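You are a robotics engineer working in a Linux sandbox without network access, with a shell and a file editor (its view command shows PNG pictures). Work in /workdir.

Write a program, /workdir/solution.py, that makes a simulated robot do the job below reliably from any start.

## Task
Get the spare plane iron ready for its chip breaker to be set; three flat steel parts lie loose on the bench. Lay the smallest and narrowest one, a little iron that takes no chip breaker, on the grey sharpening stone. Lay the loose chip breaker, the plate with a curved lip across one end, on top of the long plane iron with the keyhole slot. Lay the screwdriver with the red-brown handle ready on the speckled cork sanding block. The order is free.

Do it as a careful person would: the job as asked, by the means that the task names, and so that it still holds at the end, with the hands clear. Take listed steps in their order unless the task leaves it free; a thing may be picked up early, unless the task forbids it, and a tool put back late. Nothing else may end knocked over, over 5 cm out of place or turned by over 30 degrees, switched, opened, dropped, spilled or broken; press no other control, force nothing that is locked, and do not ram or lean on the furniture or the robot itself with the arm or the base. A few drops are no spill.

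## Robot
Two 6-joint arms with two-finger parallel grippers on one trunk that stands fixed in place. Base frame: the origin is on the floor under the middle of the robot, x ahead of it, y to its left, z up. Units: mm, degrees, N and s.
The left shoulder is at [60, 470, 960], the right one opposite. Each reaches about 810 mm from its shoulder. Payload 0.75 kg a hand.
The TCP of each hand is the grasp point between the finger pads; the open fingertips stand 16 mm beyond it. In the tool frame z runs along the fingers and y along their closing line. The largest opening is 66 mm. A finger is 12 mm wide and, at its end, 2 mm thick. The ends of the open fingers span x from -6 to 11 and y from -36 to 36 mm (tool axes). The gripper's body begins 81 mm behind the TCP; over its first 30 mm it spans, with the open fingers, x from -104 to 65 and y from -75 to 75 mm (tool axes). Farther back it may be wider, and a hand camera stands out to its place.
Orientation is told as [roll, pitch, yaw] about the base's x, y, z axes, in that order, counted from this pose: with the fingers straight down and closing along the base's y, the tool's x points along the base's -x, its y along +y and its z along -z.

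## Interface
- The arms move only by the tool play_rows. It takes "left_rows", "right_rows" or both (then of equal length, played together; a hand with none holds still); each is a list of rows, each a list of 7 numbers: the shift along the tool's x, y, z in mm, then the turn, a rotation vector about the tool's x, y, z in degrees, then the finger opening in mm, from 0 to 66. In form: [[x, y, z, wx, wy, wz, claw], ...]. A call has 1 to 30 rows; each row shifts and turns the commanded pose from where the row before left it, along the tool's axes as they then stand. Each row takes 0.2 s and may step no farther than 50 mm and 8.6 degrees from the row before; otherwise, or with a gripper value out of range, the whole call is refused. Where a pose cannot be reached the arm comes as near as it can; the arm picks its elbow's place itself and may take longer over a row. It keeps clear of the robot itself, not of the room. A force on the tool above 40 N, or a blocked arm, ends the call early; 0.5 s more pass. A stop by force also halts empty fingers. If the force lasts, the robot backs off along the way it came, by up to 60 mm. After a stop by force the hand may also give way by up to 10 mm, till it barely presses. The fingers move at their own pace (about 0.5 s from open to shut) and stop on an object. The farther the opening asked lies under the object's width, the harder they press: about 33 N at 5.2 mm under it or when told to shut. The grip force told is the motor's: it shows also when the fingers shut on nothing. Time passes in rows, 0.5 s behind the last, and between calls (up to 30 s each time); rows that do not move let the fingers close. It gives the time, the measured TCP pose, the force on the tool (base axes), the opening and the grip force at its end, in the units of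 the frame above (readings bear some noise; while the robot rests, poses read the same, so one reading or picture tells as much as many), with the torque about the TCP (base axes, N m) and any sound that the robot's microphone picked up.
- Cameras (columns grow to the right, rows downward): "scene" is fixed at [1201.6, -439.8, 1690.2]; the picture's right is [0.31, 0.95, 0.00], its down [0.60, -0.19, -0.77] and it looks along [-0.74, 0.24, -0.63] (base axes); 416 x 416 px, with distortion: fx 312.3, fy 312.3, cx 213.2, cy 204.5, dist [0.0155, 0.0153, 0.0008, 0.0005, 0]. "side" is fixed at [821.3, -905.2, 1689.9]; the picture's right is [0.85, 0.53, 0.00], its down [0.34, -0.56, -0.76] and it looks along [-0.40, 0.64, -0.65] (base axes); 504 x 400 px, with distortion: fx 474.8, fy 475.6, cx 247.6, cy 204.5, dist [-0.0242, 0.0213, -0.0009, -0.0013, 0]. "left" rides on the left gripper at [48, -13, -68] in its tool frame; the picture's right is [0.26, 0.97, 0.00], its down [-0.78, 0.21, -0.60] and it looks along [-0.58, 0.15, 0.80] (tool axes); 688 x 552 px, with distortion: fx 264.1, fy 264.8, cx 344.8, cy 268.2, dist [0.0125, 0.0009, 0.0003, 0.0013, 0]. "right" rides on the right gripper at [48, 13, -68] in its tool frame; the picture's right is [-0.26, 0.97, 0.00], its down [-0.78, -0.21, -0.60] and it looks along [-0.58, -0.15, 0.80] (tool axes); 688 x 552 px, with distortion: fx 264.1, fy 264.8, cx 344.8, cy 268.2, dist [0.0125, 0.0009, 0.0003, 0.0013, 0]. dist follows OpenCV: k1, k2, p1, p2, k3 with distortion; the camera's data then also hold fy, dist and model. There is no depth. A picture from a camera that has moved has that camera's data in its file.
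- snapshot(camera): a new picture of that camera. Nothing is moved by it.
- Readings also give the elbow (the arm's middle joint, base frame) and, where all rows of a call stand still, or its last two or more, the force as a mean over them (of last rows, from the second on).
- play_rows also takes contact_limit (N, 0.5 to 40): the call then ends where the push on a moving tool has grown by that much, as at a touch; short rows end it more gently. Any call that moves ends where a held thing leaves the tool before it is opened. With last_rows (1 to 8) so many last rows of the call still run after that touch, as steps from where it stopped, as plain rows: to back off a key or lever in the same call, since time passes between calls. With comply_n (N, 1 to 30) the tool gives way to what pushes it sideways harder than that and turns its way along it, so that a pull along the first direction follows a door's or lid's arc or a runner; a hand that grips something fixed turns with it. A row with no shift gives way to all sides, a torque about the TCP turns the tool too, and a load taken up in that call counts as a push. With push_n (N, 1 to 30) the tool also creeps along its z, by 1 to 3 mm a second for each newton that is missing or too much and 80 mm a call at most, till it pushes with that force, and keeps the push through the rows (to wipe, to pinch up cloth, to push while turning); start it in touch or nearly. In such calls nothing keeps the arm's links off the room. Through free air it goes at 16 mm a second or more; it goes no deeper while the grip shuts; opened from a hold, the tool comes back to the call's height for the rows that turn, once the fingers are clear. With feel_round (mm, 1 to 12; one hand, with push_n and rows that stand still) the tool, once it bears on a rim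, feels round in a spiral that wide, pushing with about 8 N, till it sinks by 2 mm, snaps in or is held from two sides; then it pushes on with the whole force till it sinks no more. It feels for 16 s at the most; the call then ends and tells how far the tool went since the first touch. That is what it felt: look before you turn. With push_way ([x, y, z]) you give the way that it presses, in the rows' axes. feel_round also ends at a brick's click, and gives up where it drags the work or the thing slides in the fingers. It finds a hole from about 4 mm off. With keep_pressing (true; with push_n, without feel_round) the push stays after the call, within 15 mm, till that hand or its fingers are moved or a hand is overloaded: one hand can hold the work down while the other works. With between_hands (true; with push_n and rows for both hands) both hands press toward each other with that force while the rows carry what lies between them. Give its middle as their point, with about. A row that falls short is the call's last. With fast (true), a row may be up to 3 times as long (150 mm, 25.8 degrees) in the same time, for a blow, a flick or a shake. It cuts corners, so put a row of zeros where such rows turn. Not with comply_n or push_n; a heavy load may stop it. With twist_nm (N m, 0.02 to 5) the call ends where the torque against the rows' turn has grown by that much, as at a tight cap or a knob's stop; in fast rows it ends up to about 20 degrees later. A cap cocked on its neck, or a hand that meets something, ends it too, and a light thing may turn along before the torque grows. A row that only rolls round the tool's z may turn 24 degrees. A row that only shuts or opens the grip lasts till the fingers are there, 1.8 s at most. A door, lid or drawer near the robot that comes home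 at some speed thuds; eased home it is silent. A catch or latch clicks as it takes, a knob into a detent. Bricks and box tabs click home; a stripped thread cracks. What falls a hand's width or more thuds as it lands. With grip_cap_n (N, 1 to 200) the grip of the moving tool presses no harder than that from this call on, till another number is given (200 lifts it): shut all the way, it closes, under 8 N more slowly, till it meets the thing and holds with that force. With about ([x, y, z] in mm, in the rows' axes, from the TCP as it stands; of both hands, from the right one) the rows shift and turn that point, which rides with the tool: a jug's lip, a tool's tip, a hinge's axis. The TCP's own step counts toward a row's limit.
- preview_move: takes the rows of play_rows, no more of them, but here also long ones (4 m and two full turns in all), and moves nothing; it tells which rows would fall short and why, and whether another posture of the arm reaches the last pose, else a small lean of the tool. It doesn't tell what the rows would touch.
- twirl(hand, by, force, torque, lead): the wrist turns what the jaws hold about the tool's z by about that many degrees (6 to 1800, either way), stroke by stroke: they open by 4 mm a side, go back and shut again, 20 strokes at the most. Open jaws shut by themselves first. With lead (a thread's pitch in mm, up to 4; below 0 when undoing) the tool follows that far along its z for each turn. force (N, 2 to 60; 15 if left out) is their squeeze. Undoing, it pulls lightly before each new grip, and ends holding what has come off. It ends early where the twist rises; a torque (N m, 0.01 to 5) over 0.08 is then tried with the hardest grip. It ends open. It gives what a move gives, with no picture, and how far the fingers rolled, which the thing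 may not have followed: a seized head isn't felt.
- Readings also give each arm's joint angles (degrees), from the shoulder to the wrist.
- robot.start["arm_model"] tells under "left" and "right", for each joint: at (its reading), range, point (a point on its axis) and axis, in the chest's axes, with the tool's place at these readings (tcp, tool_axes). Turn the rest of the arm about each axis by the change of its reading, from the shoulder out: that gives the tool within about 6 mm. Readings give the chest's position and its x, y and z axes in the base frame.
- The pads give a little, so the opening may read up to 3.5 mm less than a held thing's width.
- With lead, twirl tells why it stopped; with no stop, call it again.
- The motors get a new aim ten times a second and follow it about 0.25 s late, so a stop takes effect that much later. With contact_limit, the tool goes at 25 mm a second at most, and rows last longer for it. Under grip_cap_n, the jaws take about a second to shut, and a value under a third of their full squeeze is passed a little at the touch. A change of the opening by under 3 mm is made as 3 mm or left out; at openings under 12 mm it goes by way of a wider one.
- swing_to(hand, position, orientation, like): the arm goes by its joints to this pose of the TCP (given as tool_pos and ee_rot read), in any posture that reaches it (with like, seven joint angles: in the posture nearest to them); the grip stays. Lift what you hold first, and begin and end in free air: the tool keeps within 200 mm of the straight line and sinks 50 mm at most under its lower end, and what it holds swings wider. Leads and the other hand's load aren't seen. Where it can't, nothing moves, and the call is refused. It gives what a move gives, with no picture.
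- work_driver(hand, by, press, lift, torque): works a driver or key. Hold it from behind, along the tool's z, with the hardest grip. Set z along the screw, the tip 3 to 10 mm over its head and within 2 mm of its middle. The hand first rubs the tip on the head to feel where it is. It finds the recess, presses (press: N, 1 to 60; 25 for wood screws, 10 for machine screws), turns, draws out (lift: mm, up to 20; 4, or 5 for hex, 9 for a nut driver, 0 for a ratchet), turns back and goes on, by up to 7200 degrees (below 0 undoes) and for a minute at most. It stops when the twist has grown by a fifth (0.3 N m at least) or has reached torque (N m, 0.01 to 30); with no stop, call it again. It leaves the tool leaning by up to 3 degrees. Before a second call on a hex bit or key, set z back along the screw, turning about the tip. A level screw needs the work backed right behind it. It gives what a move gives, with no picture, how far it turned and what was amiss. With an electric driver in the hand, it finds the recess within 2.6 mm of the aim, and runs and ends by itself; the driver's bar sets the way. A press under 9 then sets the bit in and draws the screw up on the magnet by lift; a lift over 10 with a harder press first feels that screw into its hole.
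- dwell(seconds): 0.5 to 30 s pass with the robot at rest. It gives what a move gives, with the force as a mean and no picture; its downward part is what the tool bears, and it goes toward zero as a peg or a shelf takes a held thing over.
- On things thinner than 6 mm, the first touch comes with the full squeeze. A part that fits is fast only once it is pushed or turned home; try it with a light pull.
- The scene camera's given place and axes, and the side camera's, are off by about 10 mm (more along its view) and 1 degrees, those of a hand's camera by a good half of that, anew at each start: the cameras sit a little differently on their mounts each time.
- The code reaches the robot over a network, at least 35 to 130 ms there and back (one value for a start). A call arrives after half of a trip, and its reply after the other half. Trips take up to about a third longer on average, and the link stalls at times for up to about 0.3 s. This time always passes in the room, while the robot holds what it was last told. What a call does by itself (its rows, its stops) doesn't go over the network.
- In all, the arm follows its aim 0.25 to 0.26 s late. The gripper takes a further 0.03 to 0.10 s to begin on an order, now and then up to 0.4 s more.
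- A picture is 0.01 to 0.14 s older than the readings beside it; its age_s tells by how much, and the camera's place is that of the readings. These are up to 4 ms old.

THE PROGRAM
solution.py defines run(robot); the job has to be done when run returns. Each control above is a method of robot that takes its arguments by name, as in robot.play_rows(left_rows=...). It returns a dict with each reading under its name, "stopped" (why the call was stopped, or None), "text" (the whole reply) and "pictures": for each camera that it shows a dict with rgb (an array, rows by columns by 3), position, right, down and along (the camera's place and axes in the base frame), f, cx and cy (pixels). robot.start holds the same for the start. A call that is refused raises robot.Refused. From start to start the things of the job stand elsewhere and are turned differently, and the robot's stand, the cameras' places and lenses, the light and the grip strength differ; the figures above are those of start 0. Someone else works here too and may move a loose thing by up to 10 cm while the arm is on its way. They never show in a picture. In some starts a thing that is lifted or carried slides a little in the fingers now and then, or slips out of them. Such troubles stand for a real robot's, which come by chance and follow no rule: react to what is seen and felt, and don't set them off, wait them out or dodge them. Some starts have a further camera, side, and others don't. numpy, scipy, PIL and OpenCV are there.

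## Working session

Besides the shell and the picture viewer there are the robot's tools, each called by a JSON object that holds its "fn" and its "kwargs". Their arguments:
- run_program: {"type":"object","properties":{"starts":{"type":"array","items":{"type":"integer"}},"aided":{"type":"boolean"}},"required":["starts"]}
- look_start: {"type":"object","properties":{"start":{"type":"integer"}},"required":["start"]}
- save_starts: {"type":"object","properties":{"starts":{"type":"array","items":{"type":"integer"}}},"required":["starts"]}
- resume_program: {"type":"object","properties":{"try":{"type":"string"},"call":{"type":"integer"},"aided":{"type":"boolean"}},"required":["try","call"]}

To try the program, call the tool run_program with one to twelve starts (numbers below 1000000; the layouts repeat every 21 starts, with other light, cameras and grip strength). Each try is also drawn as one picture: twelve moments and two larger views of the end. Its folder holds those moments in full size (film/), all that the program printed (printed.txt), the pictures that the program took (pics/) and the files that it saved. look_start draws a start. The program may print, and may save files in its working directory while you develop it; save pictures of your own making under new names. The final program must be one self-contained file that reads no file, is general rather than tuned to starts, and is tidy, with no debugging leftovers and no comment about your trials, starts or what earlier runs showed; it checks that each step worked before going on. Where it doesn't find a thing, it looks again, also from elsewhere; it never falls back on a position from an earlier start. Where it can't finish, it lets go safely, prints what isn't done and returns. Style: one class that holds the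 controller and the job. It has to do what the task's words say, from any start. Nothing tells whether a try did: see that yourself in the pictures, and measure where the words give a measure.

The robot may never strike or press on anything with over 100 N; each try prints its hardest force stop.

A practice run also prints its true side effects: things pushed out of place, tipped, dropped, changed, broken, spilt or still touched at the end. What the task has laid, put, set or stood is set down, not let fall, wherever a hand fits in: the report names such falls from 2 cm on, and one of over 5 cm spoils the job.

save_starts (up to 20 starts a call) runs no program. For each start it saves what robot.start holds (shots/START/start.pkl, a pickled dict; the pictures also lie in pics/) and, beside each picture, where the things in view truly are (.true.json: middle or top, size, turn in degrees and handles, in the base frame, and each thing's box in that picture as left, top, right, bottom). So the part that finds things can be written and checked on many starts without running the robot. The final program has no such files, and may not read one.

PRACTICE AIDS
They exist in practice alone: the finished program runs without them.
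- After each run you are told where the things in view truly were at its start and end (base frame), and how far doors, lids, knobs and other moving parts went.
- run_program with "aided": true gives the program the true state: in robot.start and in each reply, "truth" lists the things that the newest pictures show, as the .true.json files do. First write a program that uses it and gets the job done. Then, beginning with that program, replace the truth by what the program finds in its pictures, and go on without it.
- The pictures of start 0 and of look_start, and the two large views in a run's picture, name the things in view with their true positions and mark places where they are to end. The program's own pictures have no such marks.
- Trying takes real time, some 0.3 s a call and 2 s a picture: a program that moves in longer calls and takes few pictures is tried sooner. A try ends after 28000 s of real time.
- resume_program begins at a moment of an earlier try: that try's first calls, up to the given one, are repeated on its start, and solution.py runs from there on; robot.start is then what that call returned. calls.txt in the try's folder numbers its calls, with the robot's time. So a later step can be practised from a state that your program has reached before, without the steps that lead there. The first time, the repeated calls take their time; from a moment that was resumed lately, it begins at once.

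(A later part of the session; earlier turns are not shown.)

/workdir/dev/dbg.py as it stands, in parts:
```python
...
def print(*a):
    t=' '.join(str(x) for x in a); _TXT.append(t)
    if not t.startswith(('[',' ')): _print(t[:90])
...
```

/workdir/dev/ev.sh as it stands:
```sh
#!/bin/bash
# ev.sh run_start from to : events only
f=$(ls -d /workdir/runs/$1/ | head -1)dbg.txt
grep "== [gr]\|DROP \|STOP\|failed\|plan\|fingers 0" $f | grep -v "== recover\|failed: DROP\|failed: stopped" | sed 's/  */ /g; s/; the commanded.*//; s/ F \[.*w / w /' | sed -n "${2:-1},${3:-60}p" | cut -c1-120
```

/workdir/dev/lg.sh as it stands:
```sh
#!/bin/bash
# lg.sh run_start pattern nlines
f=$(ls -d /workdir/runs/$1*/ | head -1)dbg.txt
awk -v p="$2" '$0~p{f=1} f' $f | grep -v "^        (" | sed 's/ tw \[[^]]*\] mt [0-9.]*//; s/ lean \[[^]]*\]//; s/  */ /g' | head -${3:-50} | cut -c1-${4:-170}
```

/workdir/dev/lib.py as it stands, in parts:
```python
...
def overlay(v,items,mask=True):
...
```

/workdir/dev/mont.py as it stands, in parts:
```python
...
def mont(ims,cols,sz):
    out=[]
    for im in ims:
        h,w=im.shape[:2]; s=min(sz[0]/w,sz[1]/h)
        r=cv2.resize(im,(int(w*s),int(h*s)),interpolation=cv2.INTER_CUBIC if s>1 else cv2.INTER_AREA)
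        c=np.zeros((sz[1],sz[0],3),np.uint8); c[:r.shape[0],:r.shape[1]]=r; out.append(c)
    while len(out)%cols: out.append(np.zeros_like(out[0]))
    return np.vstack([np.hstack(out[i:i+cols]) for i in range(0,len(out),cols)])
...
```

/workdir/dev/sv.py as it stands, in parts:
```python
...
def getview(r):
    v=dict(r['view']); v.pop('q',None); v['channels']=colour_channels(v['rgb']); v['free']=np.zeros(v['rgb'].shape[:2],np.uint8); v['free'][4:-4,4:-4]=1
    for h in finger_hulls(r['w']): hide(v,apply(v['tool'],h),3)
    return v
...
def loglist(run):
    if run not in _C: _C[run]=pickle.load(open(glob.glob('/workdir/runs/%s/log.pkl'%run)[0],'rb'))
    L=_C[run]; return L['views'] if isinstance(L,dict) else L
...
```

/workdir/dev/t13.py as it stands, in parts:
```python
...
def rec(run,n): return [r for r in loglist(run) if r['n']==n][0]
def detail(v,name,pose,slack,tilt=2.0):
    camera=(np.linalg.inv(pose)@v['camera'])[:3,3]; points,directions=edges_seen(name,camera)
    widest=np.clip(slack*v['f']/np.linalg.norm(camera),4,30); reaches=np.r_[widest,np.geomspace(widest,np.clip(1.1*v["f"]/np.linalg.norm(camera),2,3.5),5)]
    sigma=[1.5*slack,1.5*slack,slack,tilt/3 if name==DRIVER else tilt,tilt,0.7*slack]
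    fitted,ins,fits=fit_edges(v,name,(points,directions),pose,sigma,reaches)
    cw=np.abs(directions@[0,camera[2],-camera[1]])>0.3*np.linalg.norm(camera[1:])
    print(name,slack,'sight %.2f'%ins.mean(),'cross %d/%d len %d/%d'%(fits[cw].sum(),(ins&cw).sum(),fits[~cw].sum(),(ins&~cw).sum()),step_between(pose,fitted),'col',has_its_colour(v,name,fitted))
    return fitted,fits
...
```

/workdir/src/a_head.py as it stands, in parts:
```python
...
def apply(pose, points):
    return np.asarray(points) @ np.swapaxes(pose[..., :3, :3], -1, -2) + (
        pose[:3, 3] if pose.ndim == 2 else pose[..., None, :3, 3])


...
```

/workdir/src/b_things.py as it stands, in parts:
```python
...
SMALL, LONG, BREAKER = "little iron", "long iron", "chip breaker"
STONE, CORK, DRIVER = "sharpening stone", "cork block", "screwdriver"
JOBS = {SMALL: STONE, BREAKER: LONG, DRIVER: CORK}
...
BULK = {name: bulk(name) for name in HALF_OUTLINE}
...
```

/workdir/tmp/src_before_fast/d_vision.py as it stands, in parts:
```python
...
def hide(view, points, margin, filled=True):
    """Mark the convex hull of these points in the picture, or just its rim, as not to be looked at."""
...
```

```bash
cd /workdir; for s in 41 24 39; do echo "=== $s"; dev/ev.sh 017_start$s 1 70; done
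```

```text
=== 41
 plan little iron 9.2 left [180. 15. 0.] [440.1 36. 90. ]
 plan little iron 8.3 left [180. 20. 0.] [ 467.3 60. -150. ]
[ 18 34.2] == grasp little iron
[ 25 42.4] fingers 0.0 l tip [447.3 68.8 881.2] dir 2 w 34.2
 STOP stopped in row 7 (left hand): the held thing left the tool
 plan little iron 9.7 left [180. 20. 0.] [464. 48. 60.]
 plan little iron 8.0 left [180. 20. 0.] [ 463.8 60. -150. ]
[ 33 53.1] == grasp little iron
transfer failed: it has moved
 plan little iron 10.0 right [180. 40. 20.] None
 plan little iron 4.4 right [180. 35. 10.] None
[ 40 66.8] == grasp little iron
[ 52 80.7] fingers 0.0 r tip [455.1 44.3 881.3] dir 3 w 34.3
 STOP stopped in row 6 (right hand): the held thing left the tool
 plan little iron 3.3 right [180. 30. 10.] None
 plan little iron 1.9 right [180. 30. 10.] None
[ 60 90.9] == grasp little iron
[ 67 98.6] fingers 0.0 r tip [454.5 34.6 881.3] dir 12 w 34.3
 plan chip breaker 8.4 left [180. 15. 0.] [457.5 72. 75. ]
 plan chip breaker 6.4 left [180. 15. 0.] [457.5 72. 75. ]
[ 80 118.9] == grasp chip breaker
[ 87 127.0] fingers 0.0 l tip [439. 173.2 881.8] dir -90 w 50.0
 plan chip breaker 4.2 right [ 0. 35. -10.] None
 plan chip breaker 2.4 right [ 0. 35. -10.] None
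[ 97 146.4] == grasp chip breaker
[108 157.6] fingers 0.0 r tip [456.3 68.1 882.7] dir 75 w 50.0
 STOP stopped in row 10 (right hand): the held thing left the tool
 plan chip breaker 1.3 right [ 0. 25. 0.] None
 plan chip breaker 80.8 right [ 0. 15. -10.] None
[139 221.0] == grasp chip breaker
[157 243.9] fingers 0.0 r tip [488.5 -40. 882.2] dir 30 w 50.0
 STOP stopped in row 9 (right hand): the held thing left the tool
 plan chip breaker 10.2 right [ 0. 20. 10.] None
 plan chip breaker 132.4 right [ 0. 35. -20.] None
[165 253.7] == grasp chip breaker
[176 269.8] fingers 0.0 r tip [445.4 -76.6 882.9] dir 0 w 50.0
 plan screwdriver 1.2 left [ 0. 25. 0.] None
 plan screwdriver -0.8 left [ 0. 25. 0.] None
[189 294.5] == grasp screwdriver
[196 301.6] fingers 0.0 l tip [588.1 355.7 883.7] dir 30 w 29.8
=== 24
 plan little iron 1.3 right [180. 25. 0.] None
 plan little iron -0.8 right [180. 25. 0.] None
[ 9 15.4] == grasp little iron
[ 16 23.6] fingers 0.0 r tip [467.1 -12. 881.9] dir 70 w 34.1
 STOP stopped in row 6 (right hand): the held thing left the tool
 plan little iron 1.2 right [180. 25. 0.] None
 plan little iron -0.8 right [180. 25. 0.] None
[ 25 34.2] == grasp little iron
[ 32 43.0] fingers 0.0 r tip [464.8 -6.3 881.2] dir 71 w 34.1
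 plan chip breaker 6.3 left [180. 20. 0.] [445.9 24. 90. ]
 plan chip breaker 4.3 left [180. 20. 0.] [446.6 24. 90. ]
[ 45 63.5] == grasp chip breaker
 STOP stopped in row 1 (left hand): the force on the tool passed its limit at 40 N (the readings are from after the stop
[ 58 76.1] fingers 0.0 l tip [444.2 127.6 888.1] dir -92 w 49.7
 STOP stopped in row 6 (left hand): the held thing left the tool
 plan chip breaker 6.8 left [180. 20. 0.] [448.2 36. 90. ]
 plan chip breaker 4.8 left [180. 20. 0.] [449. 36. 90.]
[ 66 87.2] == grasp chip breaker
transfer failed: it has moved
 plan chip breaker 8.2 right [ 0. 40. -10.] None
 plan chip breaker 8.5 left [180. 15. 20.] [448.4 36. 90. ]
 plan chip breaker -7.5 left [180. 15. 20.] [448.8 24. 90. ]
[ 76 110.0] == grasp chip breaker
[ 87 121.4] fingers 0.0 l tip [475. 204.1 883.6] dir -104 w 49.9
 STOP stopped in row 7 (left hand): the held thing left the tool
 plan chip breaker 6.9 left [180. 20. 0.] [449.7 36. 90. ]
 plan chip breaker 4.9 left [180. 20. 0.] [449.9 36. 90. ]
[ 95 133.6] == grasp chip breaker
[104 143.0] fingers 0.0 l tip [473.3 190.2 883.4] dir -106 w 49.7
 plan chip breaker 3.1 right [ 0. 30. -10.] None
 plan chip breaker 0.8 right [ 0. 30. 0.] None
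[115 160.7] == grasp chip breaker
[123 168.9] fingers 0.0 r tip [446.1 29.8 882.8] dir 91 w 49.7
 plan screwdriver 8.9 left [180. 30. 10.] None
 plan screwdriver 6.0 left [180. 35. 10.] None
[137 198.4] == grasp screwdriver
[147 210.2] fingers 0.0 l tip [460.8 290.7 888. ] dir -147 w 30.8
=== 39
 plan little iron 0.0 right [0. 5. 0.] None
 plan little iron -2.0 right [0. 5. 0.] None
[ 9 15.3] == grasp little iron
[ 16 23.1] fingers 0.0 r tip [433.4 -77.5 882.3] dir 71 w 34.2
 plan chip breaker 4.9 right [ 0. 35. -10.] None
 plan chip breaker 2.6 right [ 0. 35. -10.] None
[ 27 40.5] == grasp chip breaker
[ 35 48.2] fingers 0.0 r tip [444.8 59.8 883. ] dir 90 w 49.8
transfer failed: the long iron isn't where it was
 plan chip breaker 6.1 left [180. 25. 0.] [447.4 0. 90. ]
 plan chip breaker 3.0 right [ 0. 25. 10.] None
 plan chip breaker -13.9 right [ 0. 25. 10.] None
[ 59 91.2] == grasp chip breaker
[ 74 104.7] fingers 0.0 r tip [472. -13.1 882.9] dir 83 w 49.8
 plan screwdriver 8.6 left [180. 30. 10.] None
 plan screwdriver 5.8 left [180. 35. 10.] None
[ 90 134.2] == grasp screwdriver
[ 97 141.2] fingers 0.0 l tip [396.4 282.9 881.4] dir -166 w 30.6
 STOP stopped in row 9 (left hand): the held thing left the tool
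 plan screwdriver 7.9 left [180. 35. 10.] None
 plan screwdriver 5.8 left [180. 35. 10.] None
[105 157.5] == grasp screwdriver
transfer failed: it has moved
 plan screwdriver 8.4 left [ 0. 35. -10.] None
 plan screwdriver 6.6 left [ 0. 35. -10.] None
[119 177.3] == grasp screwdriver
[127 185.4] fingers 0.0 l tip [432.9 276.4 882.9] dir 17 w 28.2
 STOP stopped in row 7 (left hand): the held thing left the tool
 plan screwdriver 8.7 left [ 0. 35. -10.] None
 plan screwdriver 6.7 left [ 0. 35. -10.] None
[135 195.3] == grasp screwdriver
transfer failed: it has moved
 plan screwdriver 10.0 left [180. 30. 0.] None
 plan screwdriver 6.7 left [180. 30. 0.] None
[143 209.2] == grasp screwdriver
[155 221.1] fingers 0.0 l tip [453.8 224.4 879.7] dir -175 w 28.5
```

```bash
cd /workdir; dev/lg.sh 017_start41 "^. 33 .*== grasp" 22; echo ------; dev/lg.sh 017_start24 "^. 66 .*== grasp" 28; echo -----;  dev/lg.sh 017_start39 "^.105 .*== grasp" 22; echo ----; dev/lg.sh 017_start39 "^.135 .*== grasp" 16; cat dev/sv.py
```

```text
[ 33 53.1] == grasp little iron
[ 34 55.7] settle [0.3 0.2 0.6] -> [0.3 0.2 0.6] [0.1 0.1 0.1] 0
[ 35 55.7] see l tip [445.6 67.7 911.6] dir 3 F [ 1.6 -3.8 6.2] w 66.0
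 chip brea q0.97 at [433.9 171.2 878.9 89.8] d [ 0. 0. -0.6 0.2]
transfer failed: it has moved
[ 35 55.7] == recover 
[ 36 57.8] == survey 
 plan little iron 10.0 right [180. 40. 20.] None
[ 38 62.8] == inspect little iron
[ 40 66.8] see r tip [379.4 68.4 941.6] dir 2 F [-2.8 -7.6 2. ] w 66.0
 chip brea q0.95 at [441.6 173.1 876.1 90. ] d [ 2. -7.7 -2.8 0.1]
 little ir q0.99 at [ 461.6 40.3 879.9 -177.8] d [-15.2 27.9 -1.1 -0.4]
 long iron q0.88 at [503.6 -32.3 879.7 26.7] d [ 6.6 -4. -2.3 0.2]
 plan little iron 4.4 right [180. 35. 10.] None
[ 40 66.8] == grasp little iron
[ 42 71.2] settle [0.6 0.3 6.2] -> [ 0.7 -0.1 -0.2] [-0.3 -0.2 0.2] 1
[ 43 71.2] see r tip [453. 40.5 909.4] dir 2 F [3.4 6.6 6.3] w 66.0
 little ir q0.96 at [ 463.5 42.5 880.1 -177.7] d [-1.9 -2.2 0.2 0.1]
 long iron q1.00 at [504.2 -29.8 880.4 27. ] d [1.7 2. 0.6 0.4]
 room [10. 10.]
[ 48 77.1] settle [-0.8 -0.4 -5.6] -> [ 0.5 -0.3 -0.8] [0.2 0.2 0.1] 4
[ 49 77.1] see r tip [454.1 42. 888.2] dir 2 F [0.3 3.5 4.6] w 55.1
------
[ 66 87.2] == grasp chip breaker
[ 67 89.6] settle [ 1. -0.1 0.9] -> [ 1. -0.1 0.9] [-0.2 -0.1 0.1] 0
[ 68 89.6] see l tip [428.1 130. 911.4] dir -99 F [ 3.1 -2.3 7.3] w 66.0
transfer failed: it has moved
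[ 68 89.6] == recover 
[ 69 91.2] == survey 
 plan chip breaker 8.2 right [ 0. 40. -10.] None
[ 71 96.6] == inspect chip breaker
[ 73 100.8] see r tip [416.5 79.8 936.1] dir 82 F [ -9. -11.5 0.9] w 66.0
 cork bloc q0.93 at [607.3 101. 875.1 33.8] d [ 4.2 1.5 -2.3 -1.6]
 chip brea q0.93 at [463.6 181.2 880.8 77. ] d [ 56. -28.4 0.3 -4.3]
 plan chip breaker 8.5 left [180. 15. 20.] [448.4 36. 90. ]
[ 74 106.1] == inspect chip breaker
[ 76 110.0] see l tip [471.4 215.9 955.6] dir -103 F [-18.1 9.1 -4.2] w 66.0
 chip brea q1.00 at [468.9 185.7 880.5 75.6] d [ 5.6 -4.2 -0.3 -1.4]
 plan chip breaker -7.5 left [180. 15. 20.] [448.8 24. 90. ]
[ 76 110.0] == grasp chip breaker
[ 77 112.6] settle [ 0.9 -0.8 1.1] -> [ 0.9 -0.8 1.1] [-0. -0. 0.] 0
[ 78 112.6] see l tip [474.9 204.3 911.6] dir -104 F [ 3.9 -1.3 6. ] w 66.0
 chip brea q1.00 at [470.3 185.7 880. 75.5] d [ 0.4 -1.3 -0.6 -0.1]
 room [7.6 7.6]
[ 83 117.9] settle [ 1.1 -0.6 1.3] -> [-0.2 0.3 -0.6] [0.1 0.2 0.5] 4
[ 84 117.9] see l tip [475.2 205.4 894.5] dir -105 F [18.2 -8.1 -1.1] w 66.0
 chip brea q1.00 at [470.5 185.7 879.7 75.4] d [-0. -0.2 -0.3 -0.1]
[ 86 119.8] see l tip [476.5 204.3 883.4] dir -105 F [ 8.2 -4. 18. ] w 66.0
 chip brea q1.00 at [471. 185.7 880. 75.4] d [ 0.2 -0.5 0.3 -0.1]
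[ 87 121.4] fingers 0.0 l tip [475. 204.1 883.6] dir -104 F [-5.5 3.3 11.7] w 49.9
[ 88 121.4] held q1.00 [-0.5 -0.4 0.3 0.1 0.5 0.7] tip in part [19.9 0.1 3.4] l tip [475. 204.1 883.6] dir -104 F [-5.5 3.3 11.7] w 49.9
-----
[105 157.5] == grasp screwdriver
[107 160.8] settle [-0.4 1.4 -5.2] -> [ 2.2 -0.4 1.1] [-0. -0.2 0.3] 1
[108 160.8] see l tip [451.9 281.2 912.1] dir -164 F [-0.6 -1.2 -7.8] w 66.0
 screwdriv q0.79 at [412.3 271. 878.1 16.3] d [1.1 0.3 1.1 0. ]
 room [10. 10.]
[113 166.1] settle [0.8 0.7 1.7] -> [ 1. -0. 0.9] [-0.1 0. 0.2] 4
[114 166.1] see l tip [451.7 282.2 897.1] dir -164 F [21.4 -5.9 -1.1] w 51.0
 screwdriv q0.76 at [411. 270.5 877.6 16.5] d [-1.4 -0.1 -0.5 0.2]
[116 167.9] see l tip [450.8 282.4 881.9] dir -164 F [ 2.7 -0.3 5.6] w 51.0
transfer failed: it has moved
[116 167.9] == recover 
[117 170.1] == survey 
 plan screwdriver 8.4 left [ 0. 35. -10.] None
[117 170.1] == inspect screwdriver
[119 177.3] see l tip [398. 266.1 947.1] dir 17 F [0.7 0.3 6.1] w 66.0
 screwdriv q1.00 at [413.7 271.2 875.9 16.3] d [ 2.8 -0.1 -1.7 -0.2]
 plan screwdriver 6.6 left [ 0. 35. -10.] None
[119 177.3] == grasp screwdriver
[120 179.5] settle [ 1.6 -0.3 1.3] -> [ 1.6 -0.3 1.3] [ 0.3 -0.3 -0.4] 0
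[121 179.5] see l tip [434.6 276.6 911.2] dir 17 F [-1.9 0.4 3.7] w 66.0
 screwdriv q0.97 at [411.6 271. 877.9 16.6] d [-2. 0.3 2. 0.3]
 room [10. 10.]
----
[135 195.3] == grasp screwdriver
[136 197.5] settle [ 0.5 -0. 1.3] -> [ 0.5 -0. 1.3] [ 0.5 -0.3 -0.2] 0
[137 197.5] see l tip [445.1 222.5 911. ] dir 6 F [-0.3 -1.2 6.2] w 66.0
 screwdriv q0.90 at [422.3 221.4 878. 5.3] d [-2.3 1.1 2.4 -0.3]
 room [10. 10.]
[139 199.9] settle [0.7 0.3 2.2] -> [-0.1 -1. 0. ] [0.6 0.1 0.2] 1
[140 199.9] see l tip [442.1 222.2 896. ] dir 5 F [0.5 0.3 6. ] w 51.0
 screwdriv q0.81 at [444.3 223.7 870.1 4.9] d [22.1 0.3 -7.9 -0.4]
transfer failed: it has moved
[140 199.9] == recover 
[141 202.0] == survey 
 plan screwdriver 10.0 left [180. 30. 0.] None
[141 202.0] == inspect screwdriver
[143 209.2] see l tip [488.5 235.8 945. ] dir -175 F [ 3.2 -1.2 5.8] w 66.0
 screwdriv q0.86 at [421.6 220.2 875.2 5.5] d [-23. -1.5 5.1 0.6]
 plan screwdriver 6.7 left [180. 30. 0.] None
# sv.py run_start n1 n2 ... : show logged views with expected (blue), found (green), held (yellow)
from lib import *
def getview(r):
    v=dict(r['view']); v.pop('q',None); v['channels']=colour_channels(v['rgb']); v['free']=np.zeros(v['rgb'].shape[:2],np.uint8); v['free'][4:-4,4:-4]=1
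    for h in finger_hulls(r['w']): hide(v,apply(v['tool'],h),3)
    return v
def draw(im,v,n,P,c):
    for p in project(v,apply(P,edges_seen(n,(np.linalg.inv(P)@v['camera'])[:3,3])[0])):
        if abs(p).max()<2000: cv2.circle(im,(int(p[0]*4),int(p[1]*4)),4,c,-1,cv2.LINE_AA,2)
_C={}
def loglist(run):
    if run not in _C: _C[run]=pickle.load(open(glob.glob('/workdir/runs/%s/log.pkl'%run)[0],'rb'))
    L=_C[run]; return L['views'] if isinstance(L,dict) else L
if __name__=='__main__':
    ims=[]
    for a in sys.argv[1:]:
        if '_' in a: run=a; continue
        r=[r for r in loglist(run) if r['n']==int(a)][0]; v=getview(r); im=v['rgb'][:,:,::-1].copy()
        for n,P in r['before'].items():
            if n not in r['found'] and not(r['held'] and r['held'][0]==n): draw(im,v,n,P,(255,80,0))
        for n,P in r['found'].items(): draw(im,v,n,P,(0,255,0))
        if r.get('held2'): draw(im,v,r['held2'][0],v['tool']@r['held2'][1],(0,255,255))
        im=im[:380].copy(); cv2.putText(im,f"{run} {a} {r['tag']}",(5,370),0,0.6,(0,255,255),2); ims.append(im)
    cv2.imwrite('/workdir/tmp/m1.png',mont(ims,min(3,len(ims)),(620,342)))
```

```bash
cd /workdir; dev/lg.sh 017_start39 "^. 35 .*fingers 0" 50; cd dev; python sv.py 017_start39 116 140 114 017_start41 35 017_start24 68
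```

```text
[ 35 48.2] fingers 0.0 r tip [444.8 59.8 883. ] dir 90 F [12.6 9.8 13.8] w 49.8
[ 36 48.2] held q1.00 [-0.9 0. 0.2 1.1 0. -0.1] tip in part [-11.3 -0. 3. ] r tip [444.8 59.8 883. ] dir 90 F [12.6 9.8 13.8] w 49.8
[ 36 48.2] == aim 
[ 38 52.4] held q0.97 [-0.3 -0.1 -0.2 0.1 -0.1 0.1] tip in part [-11. 0.1 3.1] r tip [446.3 -47.9 932.8] dir 28 F [13.6 15.5 -2.9] w 49.8
[ 38 52.4] see r tip [446.3 -47.9 932.8] dir 28 F [13.6 15.5 -2.9] w 49.8
[ 40 55.6] held q0.98 [ 0.1 0. -0.1 0.1 -0. -0. ] tip in part [-11.1 0.1 3.2] r tip [ 490.1 -148.8 934.7] dir 28 F [12.1 12. -1.9] w 49.8
[ 40 55.6] see r tip [ 490.1 -148.8 934.7] dir 28 F [12.1 12. -1.9] w 49.8
[ 42 58.4] held q0.97 [-0.1 0. 0. 0.2 -0. 0. ] tip in part [-11. 0.1 3.2] r tip [528.5 -47.9 934.4] dir 28 F [-16.9 -17.4 -5.7] w 49.8
[ 42 58.4] see r tip [528.6 -47.3 934.9] dir 27 F [-16.9 -17.4 -5.7] w 49.8
 cork bloc q0.87 at [561. 67.1 877.8 42.2] d [-0.8 -4.1 0.7 -1.1]
transfer failed: the long iron isn't where it was
[ 42 58.4] == recover 
[ 42 58.4] == set_down 
[ 47 67.4] settle [-1.5 0.7 -3.9] -> [-0.1 -0.6 -6.2] [-0.3 1.2 0.1] 4
 room [7.6 7.6]
[ 49 69.5] fingers 64.8 r tip [445.8 60.3 884.3] dir 91 F [20.2 21.5 -0.2] w 64.8
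[ 51 72.7] == survey 
[ 53 76.0] see r tip [ 381. -196.2 1145.9] dir 18 F [ -2.3 -0.8 -10.7] w 64.8
 sharpenin q1.00 at [ 540.3 -274.2 883.4 179.8] d [ 1.8 -0. 4.2 -0. ]
 chip brea q0.91 at [444. 69. 878.9 89.2] d [-2.5 0.7 -1.8 -0.4]
 little ir q0.98 at [ 540.2 -275.1 906.6 -0. ] d [ 0.2 -1.6 1.3 0.6]
 long iron q1.00 at [ 507.1 -137.7 879.8 26.9] d [ 0.5 0. -1.4 0.2]
 plan chip breaker 6.1 left [180. 25. 0.] [447.4 0. 90. ]
[ 54 79.0] == inspect chip breaker
[ 56 82.7] see l tip [441.6 95.8 945.5] dir -90 F [-6.8 6.8 1.4] w 66.0
 chip brea q0.96 at [467.6 -4.3 879.6 85.2] d [-73. -24.6 0.7 -4. ]
 plan chip breaker 3.0 right [ 0. 25. 10.] None
[ 57 87.4] == inspect chip breaker
[ 59 91.2] see r tip [461.6 -18.3 944.9] dir 85 F [-20.4 -18.5 -6.5] w 64.8
 cork bloc q0.93 at [557.5 70. 879.3 42.5] d [-0.7 4. 1.5 0.2]
 chip brea q1.00 at [469.9 -23. 879.7 83.2] d [-18.5 -3.8 0. -2. ]
 plan chip breaker -13.9 right [ 0. 25. 10.] None
[ 59 91.2] == grasp chip breaker
[ 61 93.6] settle [-0.5 0.3 -3.2] -> [ 0.7 -0.7 -0. ] [-0.2 0.5 -0.4] 1
[ 62 93.6] see r tip [471.4 -14. 909.8] dir 84 F [ 4.3 3.3 -5.2] w 64.8
 cork bloc q0.92 at [556.4 69. 879.4 42.5] d [-1.5 -0. 0.1 0. ]
 chip brea q0.97 at [469.6 -23.3 879.4 83.3] d [-0.3 0.2 -0.3 0. ]
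 room [7.6 7.6]
[ 67 98.8] settle [2.8 1.5 8.2] -> [-6.3 0. -6.1] [-0.6 0.6 0. ] 4
[ 68 98.8] see r tip [464.2 -13.5 888.3] dir 83 F [9.1 6.8 4. ] w 64.8
 cork bloc q0.88 at [555.4 68. 879.6 41.9] d [-1.4 -0.1 0.2 -0.6]
 chip brea q1.00 at [469.6 -23.6 879.6 83.4] d [-0.3 -0.1 0.2 0.2]
[ 70 101.0] settle [-2.7 1. -1.5] -> [1. 0. 0.6] [-0.2 0.3 0.1] 1
[ 71 101.0] see r tip [471.6 -13.8 895.2] dir 83 F [-21.8 -19.1 -4. ] w 64.8
 cork bloc q0.94 at [554.6 66.1 879.8 42.3] d [-1.8 -0.9 0.3 0.4]
 chip brea q1.00 at [469.4 -23.8 879.6 83.4] d [-0.3 0.2 0. -0. ]
[ 73 102.9] see r tip [473.4 -15.1 883.1] dir 83 F [11.4 5.8 17.4] w 65.7
 cork bloc q0.90 at [556.7 72.6 878.7 40.9] d [ 5.9 3.4 -1.1 -1.5]
 chip brea q1.00 at [469.4 -23.6 879.8 83.4] d [0.3 0.1 0.1 0. ]
[ 74 104.7] fingers 0.0 r tip [472. -13.1 882.9] dir 83 F [12.6 10.4 15.9] w 49.8
```

View /workdir/tmp/m1.png

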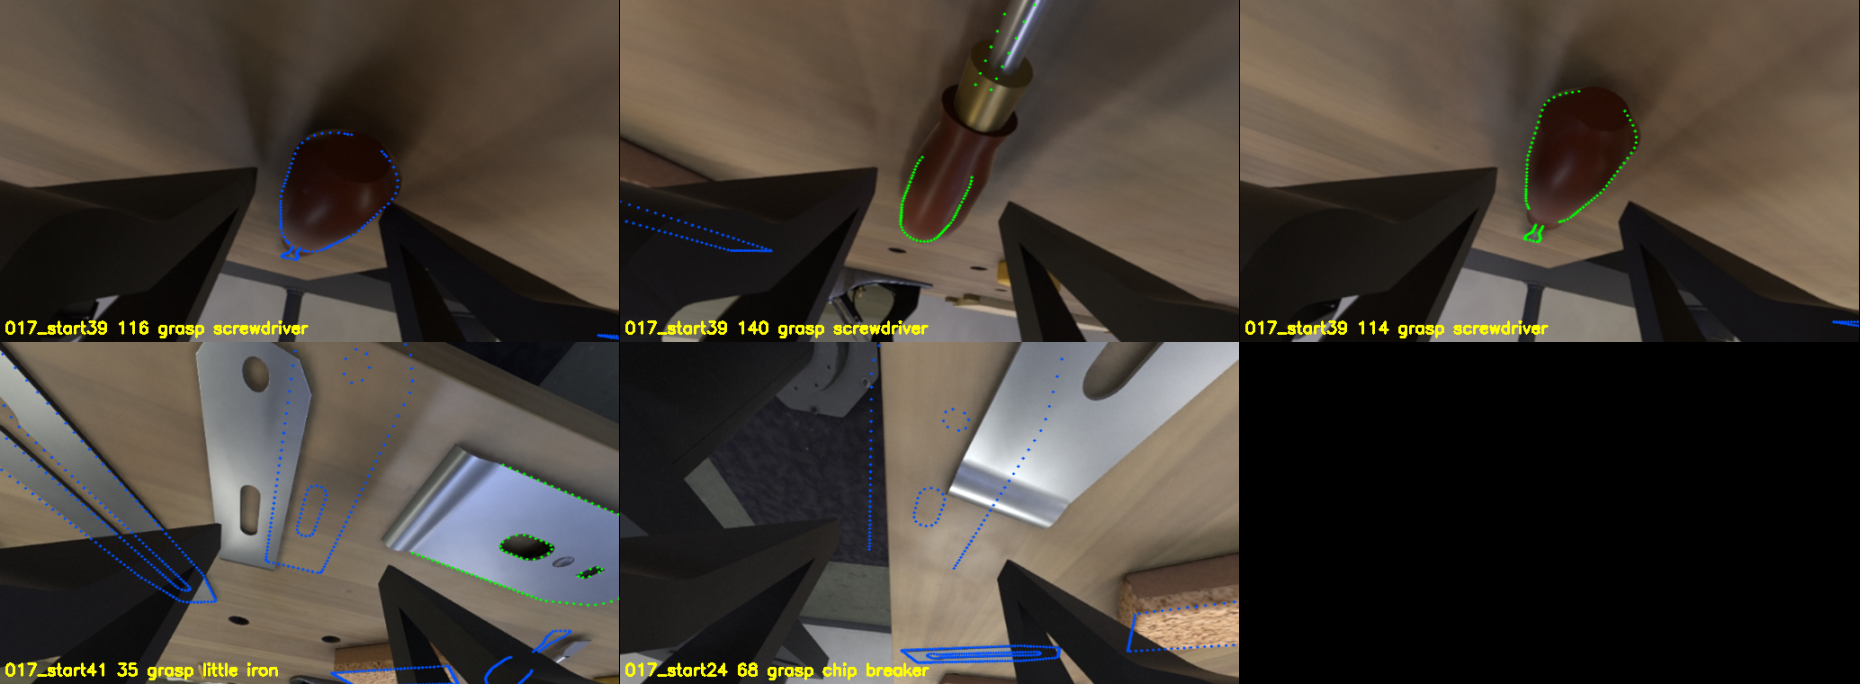

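```bash
cd /workdir/dev; python sv.py 017_start39 38 40 42; cat t13.py | head -60
```

```text
from sv import *
def rec(run,n): return [r for r in loglist(run) if r['n']==n][0]
def detail(v,name,pose,slack,tilt=2.0):
    camera=(np.linalg.inv(pose)@v['camera'])[:3,3]; points,directions=edges_seen(name,camera)
    widest=np.clip(slack*v['f']/np.linalg.norm(camera),4,30); reaches=np.r_[widest,np.geomspace(widest,np.clip(1.1*v["f"]/np.linalg.norm(camera),2,3.5),5)]
    sigma=[1.5*slack,1.5*slack,slack,tilt/3 if name==DRIVER else tilt,tilt,0.7*slack]
    fitted,ins,fits=fit_edges(v,name,(points,directions),pose,sigma,reaches)
    cw=np.abs(directions@[0,camera[2],-camera[1]])>0.3*np.linalg.norm(camera[1:])
    print(name,slack,'sight %.2f'%ins.mean(),'cross %d/%d len %d/%d'%(fits[cw].sum(),(ins&cw).sum(),fits[~cw].sum(),(ins&~cw).sum()),step_between(pose,fitted),'col',has_its_colour(v,name,fitted))
    return fitted,fits
if __name__=='__main__':
    ims=[]
    for n,name in ((142,BREAKER),(115,LONG),(137,LONG),(340,LONG)):
        r=rec('011_start3',n); v=getview(r)
        if name==LONG and BREAKER in r['found']: hide(v,apply(r['found'][BREAKER],outline(BREAKER)*[.95,.9,1]),1)
        if r.get('held2'): hide(v,apply(v['tool']@r['held2'][1],np.vstack([BULK[BREAKER],BULK[BREAKER]-[0,0,4]])),3)
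        print(n)
        for s in (18,10,5): f,ok=detail(v,name,r['before'][name],s,r['tilt'])
        ims.append(overlay(v,[(name,f,ok)])[:330])
    cv2.imwrite('/workdir/tmp/m1.png',mont(ims,2,(860,412)))
```

View /workdir/tmp/m1.png

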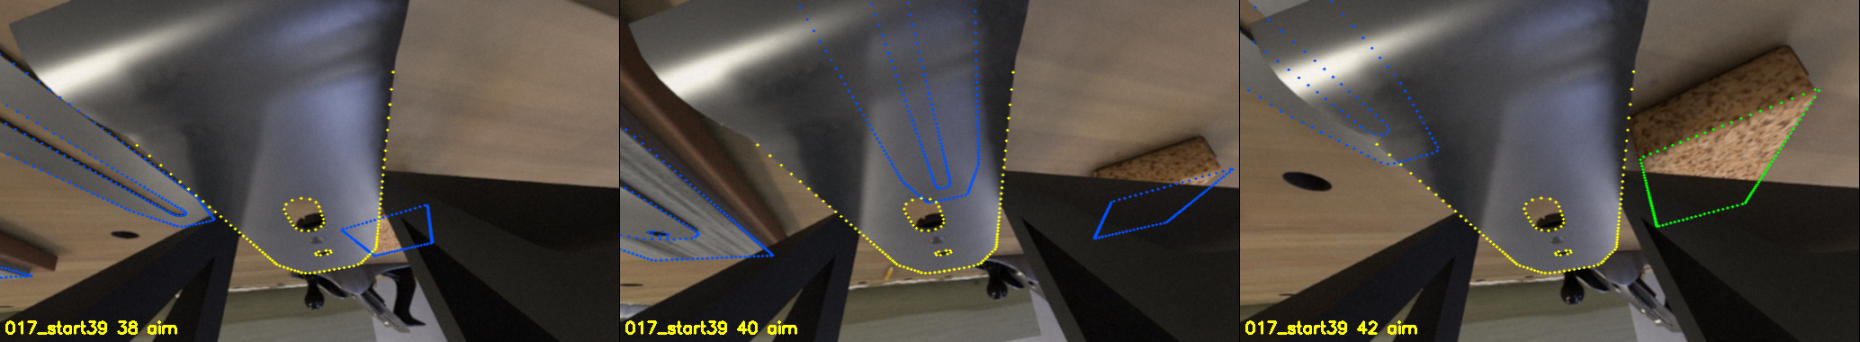

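```bash
cd /workdir/dev; cat > t28.py <<'E'
from t13 import *
import collections
for run in sorted(glob.glob('/workdir/runs/01[4-9]_*'))+sorted(glob.glob('/workdir/runs/02*_*')):
    run=run.split('/')[-1]
    try: L=loglist(run)
    except Exception as e: continue
    out=[]
    for r in L:
        if r['tag'].startswith('aim') and r['held']:
            t=JOBS[r['held'][0]]; out.append((r['n'],t[:4],'%.2f'%r.get('q',{}).get(t,0) if t in r['found'] else 'MISS'))
    print(run,' '.join('%d:%s:%s'%o for o in out))
r=rec('017_start39',38); v=getview(r)
hide(v,apply(v['tool']@r['held2'][1],np.vstack([BULK[BREAKER],BULK[BREAKER]-[0,0,4]])),3)
for s in (5,10): detail(v,LONG,r['before'][LONG],s,r['tilt'])
for n in (114,116,140,137):
  r=rec('017_start39',n); v=getview(r); print(n)
  for s in (5,10,18): detail(v,DRIVER,r['before'][DRIVER],s,r['tilt'])
E
python t28.py
```

```text
014_start30 50:cork:0.80
015_start16 28:shar:MISS 30:shar:MISS 32:shar:0.79 85:long:0.97 112:cork:MISS 114:cork:0.93
015_start18 38:shar:0.91 63:long:0.97 81:long:0.89 111:cork:0.87
015_start19 26:shar:0.88 54:long:0.98 81:cork:0.79
015_start20 63:shar:0.91 110:long:MISS 112:long:MISS 114:long:0.94 139:cork:0.92
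015_start24 40:shar:0.94 97:long:MISS 99:long:MISS 101:long:MISS 152:long:0.94 181:cork:0.94 211:long:MISS 213:long:0.91
015_start3 30:shar:0.88 81:long:MISS 83:long:0.80 110:cork:MISS 112:cork:0.86
015_start33 23:shar:0.84 72:long:0.98 101:cork:0.71
015_start38 80:shar:0.71 140:long:0.94 166:cork:MISS 168:cork:0.82
016_start39 58:shar:0.95 340:cork:0.92
016_start41 407:long:0.95 455:long:0.95 522:cork:MISS 524:cork:0.88
016_start50 40:shar:0.92 115:long:MISS 117:long:0.92 162:cork:0.81
016_start51 92:shar:0.91 165:long:MISS 167:long:MISS 169:long:0.88 241:cork:0.82
016_start53 88:shar:0.86 199:long:0.86 254:cork:0.93 314:cork:0.92
016_start54 41:shar:0.91 159:long:1.00 219:cork:0.85
017_start10 27:shar:0.96 46:long:0.95 66:cork:0.71
017_start24 35:shar:0.87 126:long:MISS 128:long:0.95 151:cork:0.87
017_start39 19:shar:0.92 38:long:MISS 40:long:MISS 42:long:MISS 77:long:MISS 79:long:MISS 81:long:0.88 159:cork:0.75
017_start41 70:shar:0.88 111:long:MISS 113:long:0.92 179:long:0.91 199:cork:0.85
017_start53 49:shar:0.89 139:long:0.96 157:long:1.00 182:cork:0.93
long iron 5 sight 0.53 cross 4/4 len 121/121 [ 0.08 -0.13  0.12  0.04 -0.05 -0.21] col True
long iron 10 sight 0.54 cross 4/4 len 123/123 [ 0.09 -0.21  0.07  0.04 -0.09 -0.13] col True
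114
screwdriver 5 sight 1.00 cross 17/21 len 58/82 [-1.4  -0.14 -0.58  0.06 -0.07  0.18] col True
screwdriver 10 sight 1.00 cross 17/21 len 58/82 [-1.41 -0.14 -0.59  0.06 -0.05  0.18] col True
screwdriver 18 sight 1.00 cross 17/21 len 58/82 [-1.42 -0.14 -0.6   0.05 -0.05  0.18] col True
116
screwdriver 5 sight 0.94 cross 19/30 len 41/75 [ 1.17  0.82  0.52  0.02  0.4  -0.72] col True
screwdriver 10 sight 0.94 cross 20/30 len 43/75 [ 1.15  0.76  0.72  0.03  0.57 -0.63] col True
screwdriver 18 sight 0.95 cross 19/30 len 43/76 [ 1.17  0.8   0.72  0.02  0.55 -0.69] col True
140
screwdriver 5 sight 0.68 cross 9/15 len 50/52 [ 0.26  0.38  0.35  0.    0.33 -0.39] col True
screwdriver 10 sight 0.68 cross 10/15 len 47/52 [ 0.13  0.55  0.24  0.    0.28 -0.63] col True
screwdriver 18 sight 0.68 cross 10/15 len 47/52 [ 0.13  0.55  0.24  0.    0.28 -0.63] col True
137
screwdriver 5 sight 0.65 cross 12/15 len 49/49 [-2.24  1.12  2.35  0.01 -0.07 -0.43] col True
screwdriver 10 sight 0.65 cross 12/15 len 49/49 [-2.36  1.1   2.51  0.01  0.05 -0.44] col True
screwdriver 18 sight 0.65 cross 12/15 len 49/49 [-2.39  1.1   2.55  0.01  0.08 -0.45] col True
```

```bash
cd /workdir/dev; cat > t29.py <<'E'
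from t13 import *
ims=[]
for run in sorted(glob.glob('/workdir/runs/01[5-9]_*')):
    run=run.split('/')[-1]
    L=loglist(run)
    for r in L:
        if r['tag'].startswith('aim') and r['held'] and JOBS[r['held'][0]] not in r['found']:
            p=r['held'][0]; t=JOBS[p]; v=getview(r)
            hide(v,apply(v['tool']@r['held2'][1],np.vstack([BULK[p],BULK[p]-[0,0,4]])),3)
            print(run,r['n'],end=' '); f,ok=detail(v,t,r['before'][t],5,r['tilt'])
            im=overlay(v,[(t,f,ok)])[:400].copy(); cv2.putText(im,f"{run} {r['n']}",(5,390),0,0.9,(0,255,255),2); ims.append(im)
cv2.imwrite('/workdir/tmp/m1.png',mont(ims,5,(380,221)))
E
python t29.py
```

```text
015_start16 28 sharpening stone 5 sight 0.45 cross 0/25 len 8/57 [-0.   -0.71  0.3   0.05 -0.11 -0.39] col True
015_start16 30 sharpening stone 5 sight 0.46 cross 0/48 len 3/37 [ 0.   -0.47  0.22 -0.01 -0.02 -0.07] col True
015_start16 112 cork block 5 sight 0.68 cross 14/20 len 50/56 [ 3.12  0.1   0.57  0.34 -1.13  2.15] col False
015_start20 110 long iron 5 sight 0.49 cross 3/3 len 111/113 [ 1.51 -2.53  0.92  0.04  0.23 -0.53] col True
015_start20 112 long iron 5 sight 0.00 cross 0/0 len 0/0 [ 0.  0.  0.  0.  0. -0.] col False
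015_start24 97 long iron 5 sight 0.55 cross 1/8 len 66/123 [-1.33 -0.47  0.86 -0.4   0.63  2.74] col False
015_start24 99 long iron 5 sight 0.08 cross 0/17 len 0/2 [0. 0. 0. 0. 0. 0.] col False
015_start24 101 long iron 5 sight 0.44 cross 0/8 len 30/97 [-0.    0.56  0.1   0.   -0.31  3.34] col True
015_start24 211 long iron 5 sight 0.40 cross 0/5 len 28/90 [-0.    3.58  0.62  0.   -0.34  3.89] col True
015_start3 81 long iron 5 sight 0.46 cross 3/3 len 105/105 [-3.82 -3.81  1.25  0.17  0.2   0.88] col True
015_start3 110 cork block 5 sight 0.66 cross 1/20 len 6/54 [ 0.63 -0.28  0.21  0.01  0.09  0.28] col False
015_start38 166 cork block 5 sight 0.79 cross 8/31 len 6/57 [-1.7  -1.51  1.33  0.    0.03 -0.37] col True
016_start41 522 cork block 5 sight 0.65 cross 0/20 len 35/53 [ 0.    1.44  0.09 -0.08  0.3   0.63] col True
016_start50 115 long iron 5 sight 0.53 cross 4/5 len 119/120 [ 0.38 -0.28  0.54  0.02  0.03 -0.16] col True
016_start51 165 long iron 5 sight 0.73 cross 4/4 len 165/169 [ 1.11 -0.12 -0.22  0.2  -0.15  0.16] col True
016_start51 167 long iron 5 sight 0.19 cross 17/17 len 21/27 [ 0.77 -0.71 -0.85  0.13 -0.08  0.15] col False
017_start24 126 long iron 5 sight 0.61 cross 5/5 len 140/140 [-1.26 -2.5  -0.88  0.61 -0.45  0.22] col True
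017_start39 38 long iron 5 sight 0.53 cross 4/4 len 121/121 [ 0.08 -0.13  0.12  0.04 -0.05 -0.21] col True
017_start39 40 long iron 5 sight 0.00 cross 0/0 len 0/0 [ 0.  0.  0.  0.  0. -0.] col False
017_start39 42 long iron 5 sight 0.09 cross 1/1 len 19/20 [ 2.6   0.26  0.22  0.1  -0.13  0.11] col True
017_start39 77 long iron 5 sight 0.45 cross 5/5 len 101/101 [ 1.88  3.19  2.03 -0.38 -0.17  0.12] col True
017_start39 79 long iron 5 sight 0.00 cross 0/0 len 0/0 [0. 0. 0. 0. 0. 0.] col False
017_start41 111 long iron 5 sight 0.62 cross 6/6 len 139/141 [-0.02  0.03 -0.52  0.27  0.03  0.11] col True
```

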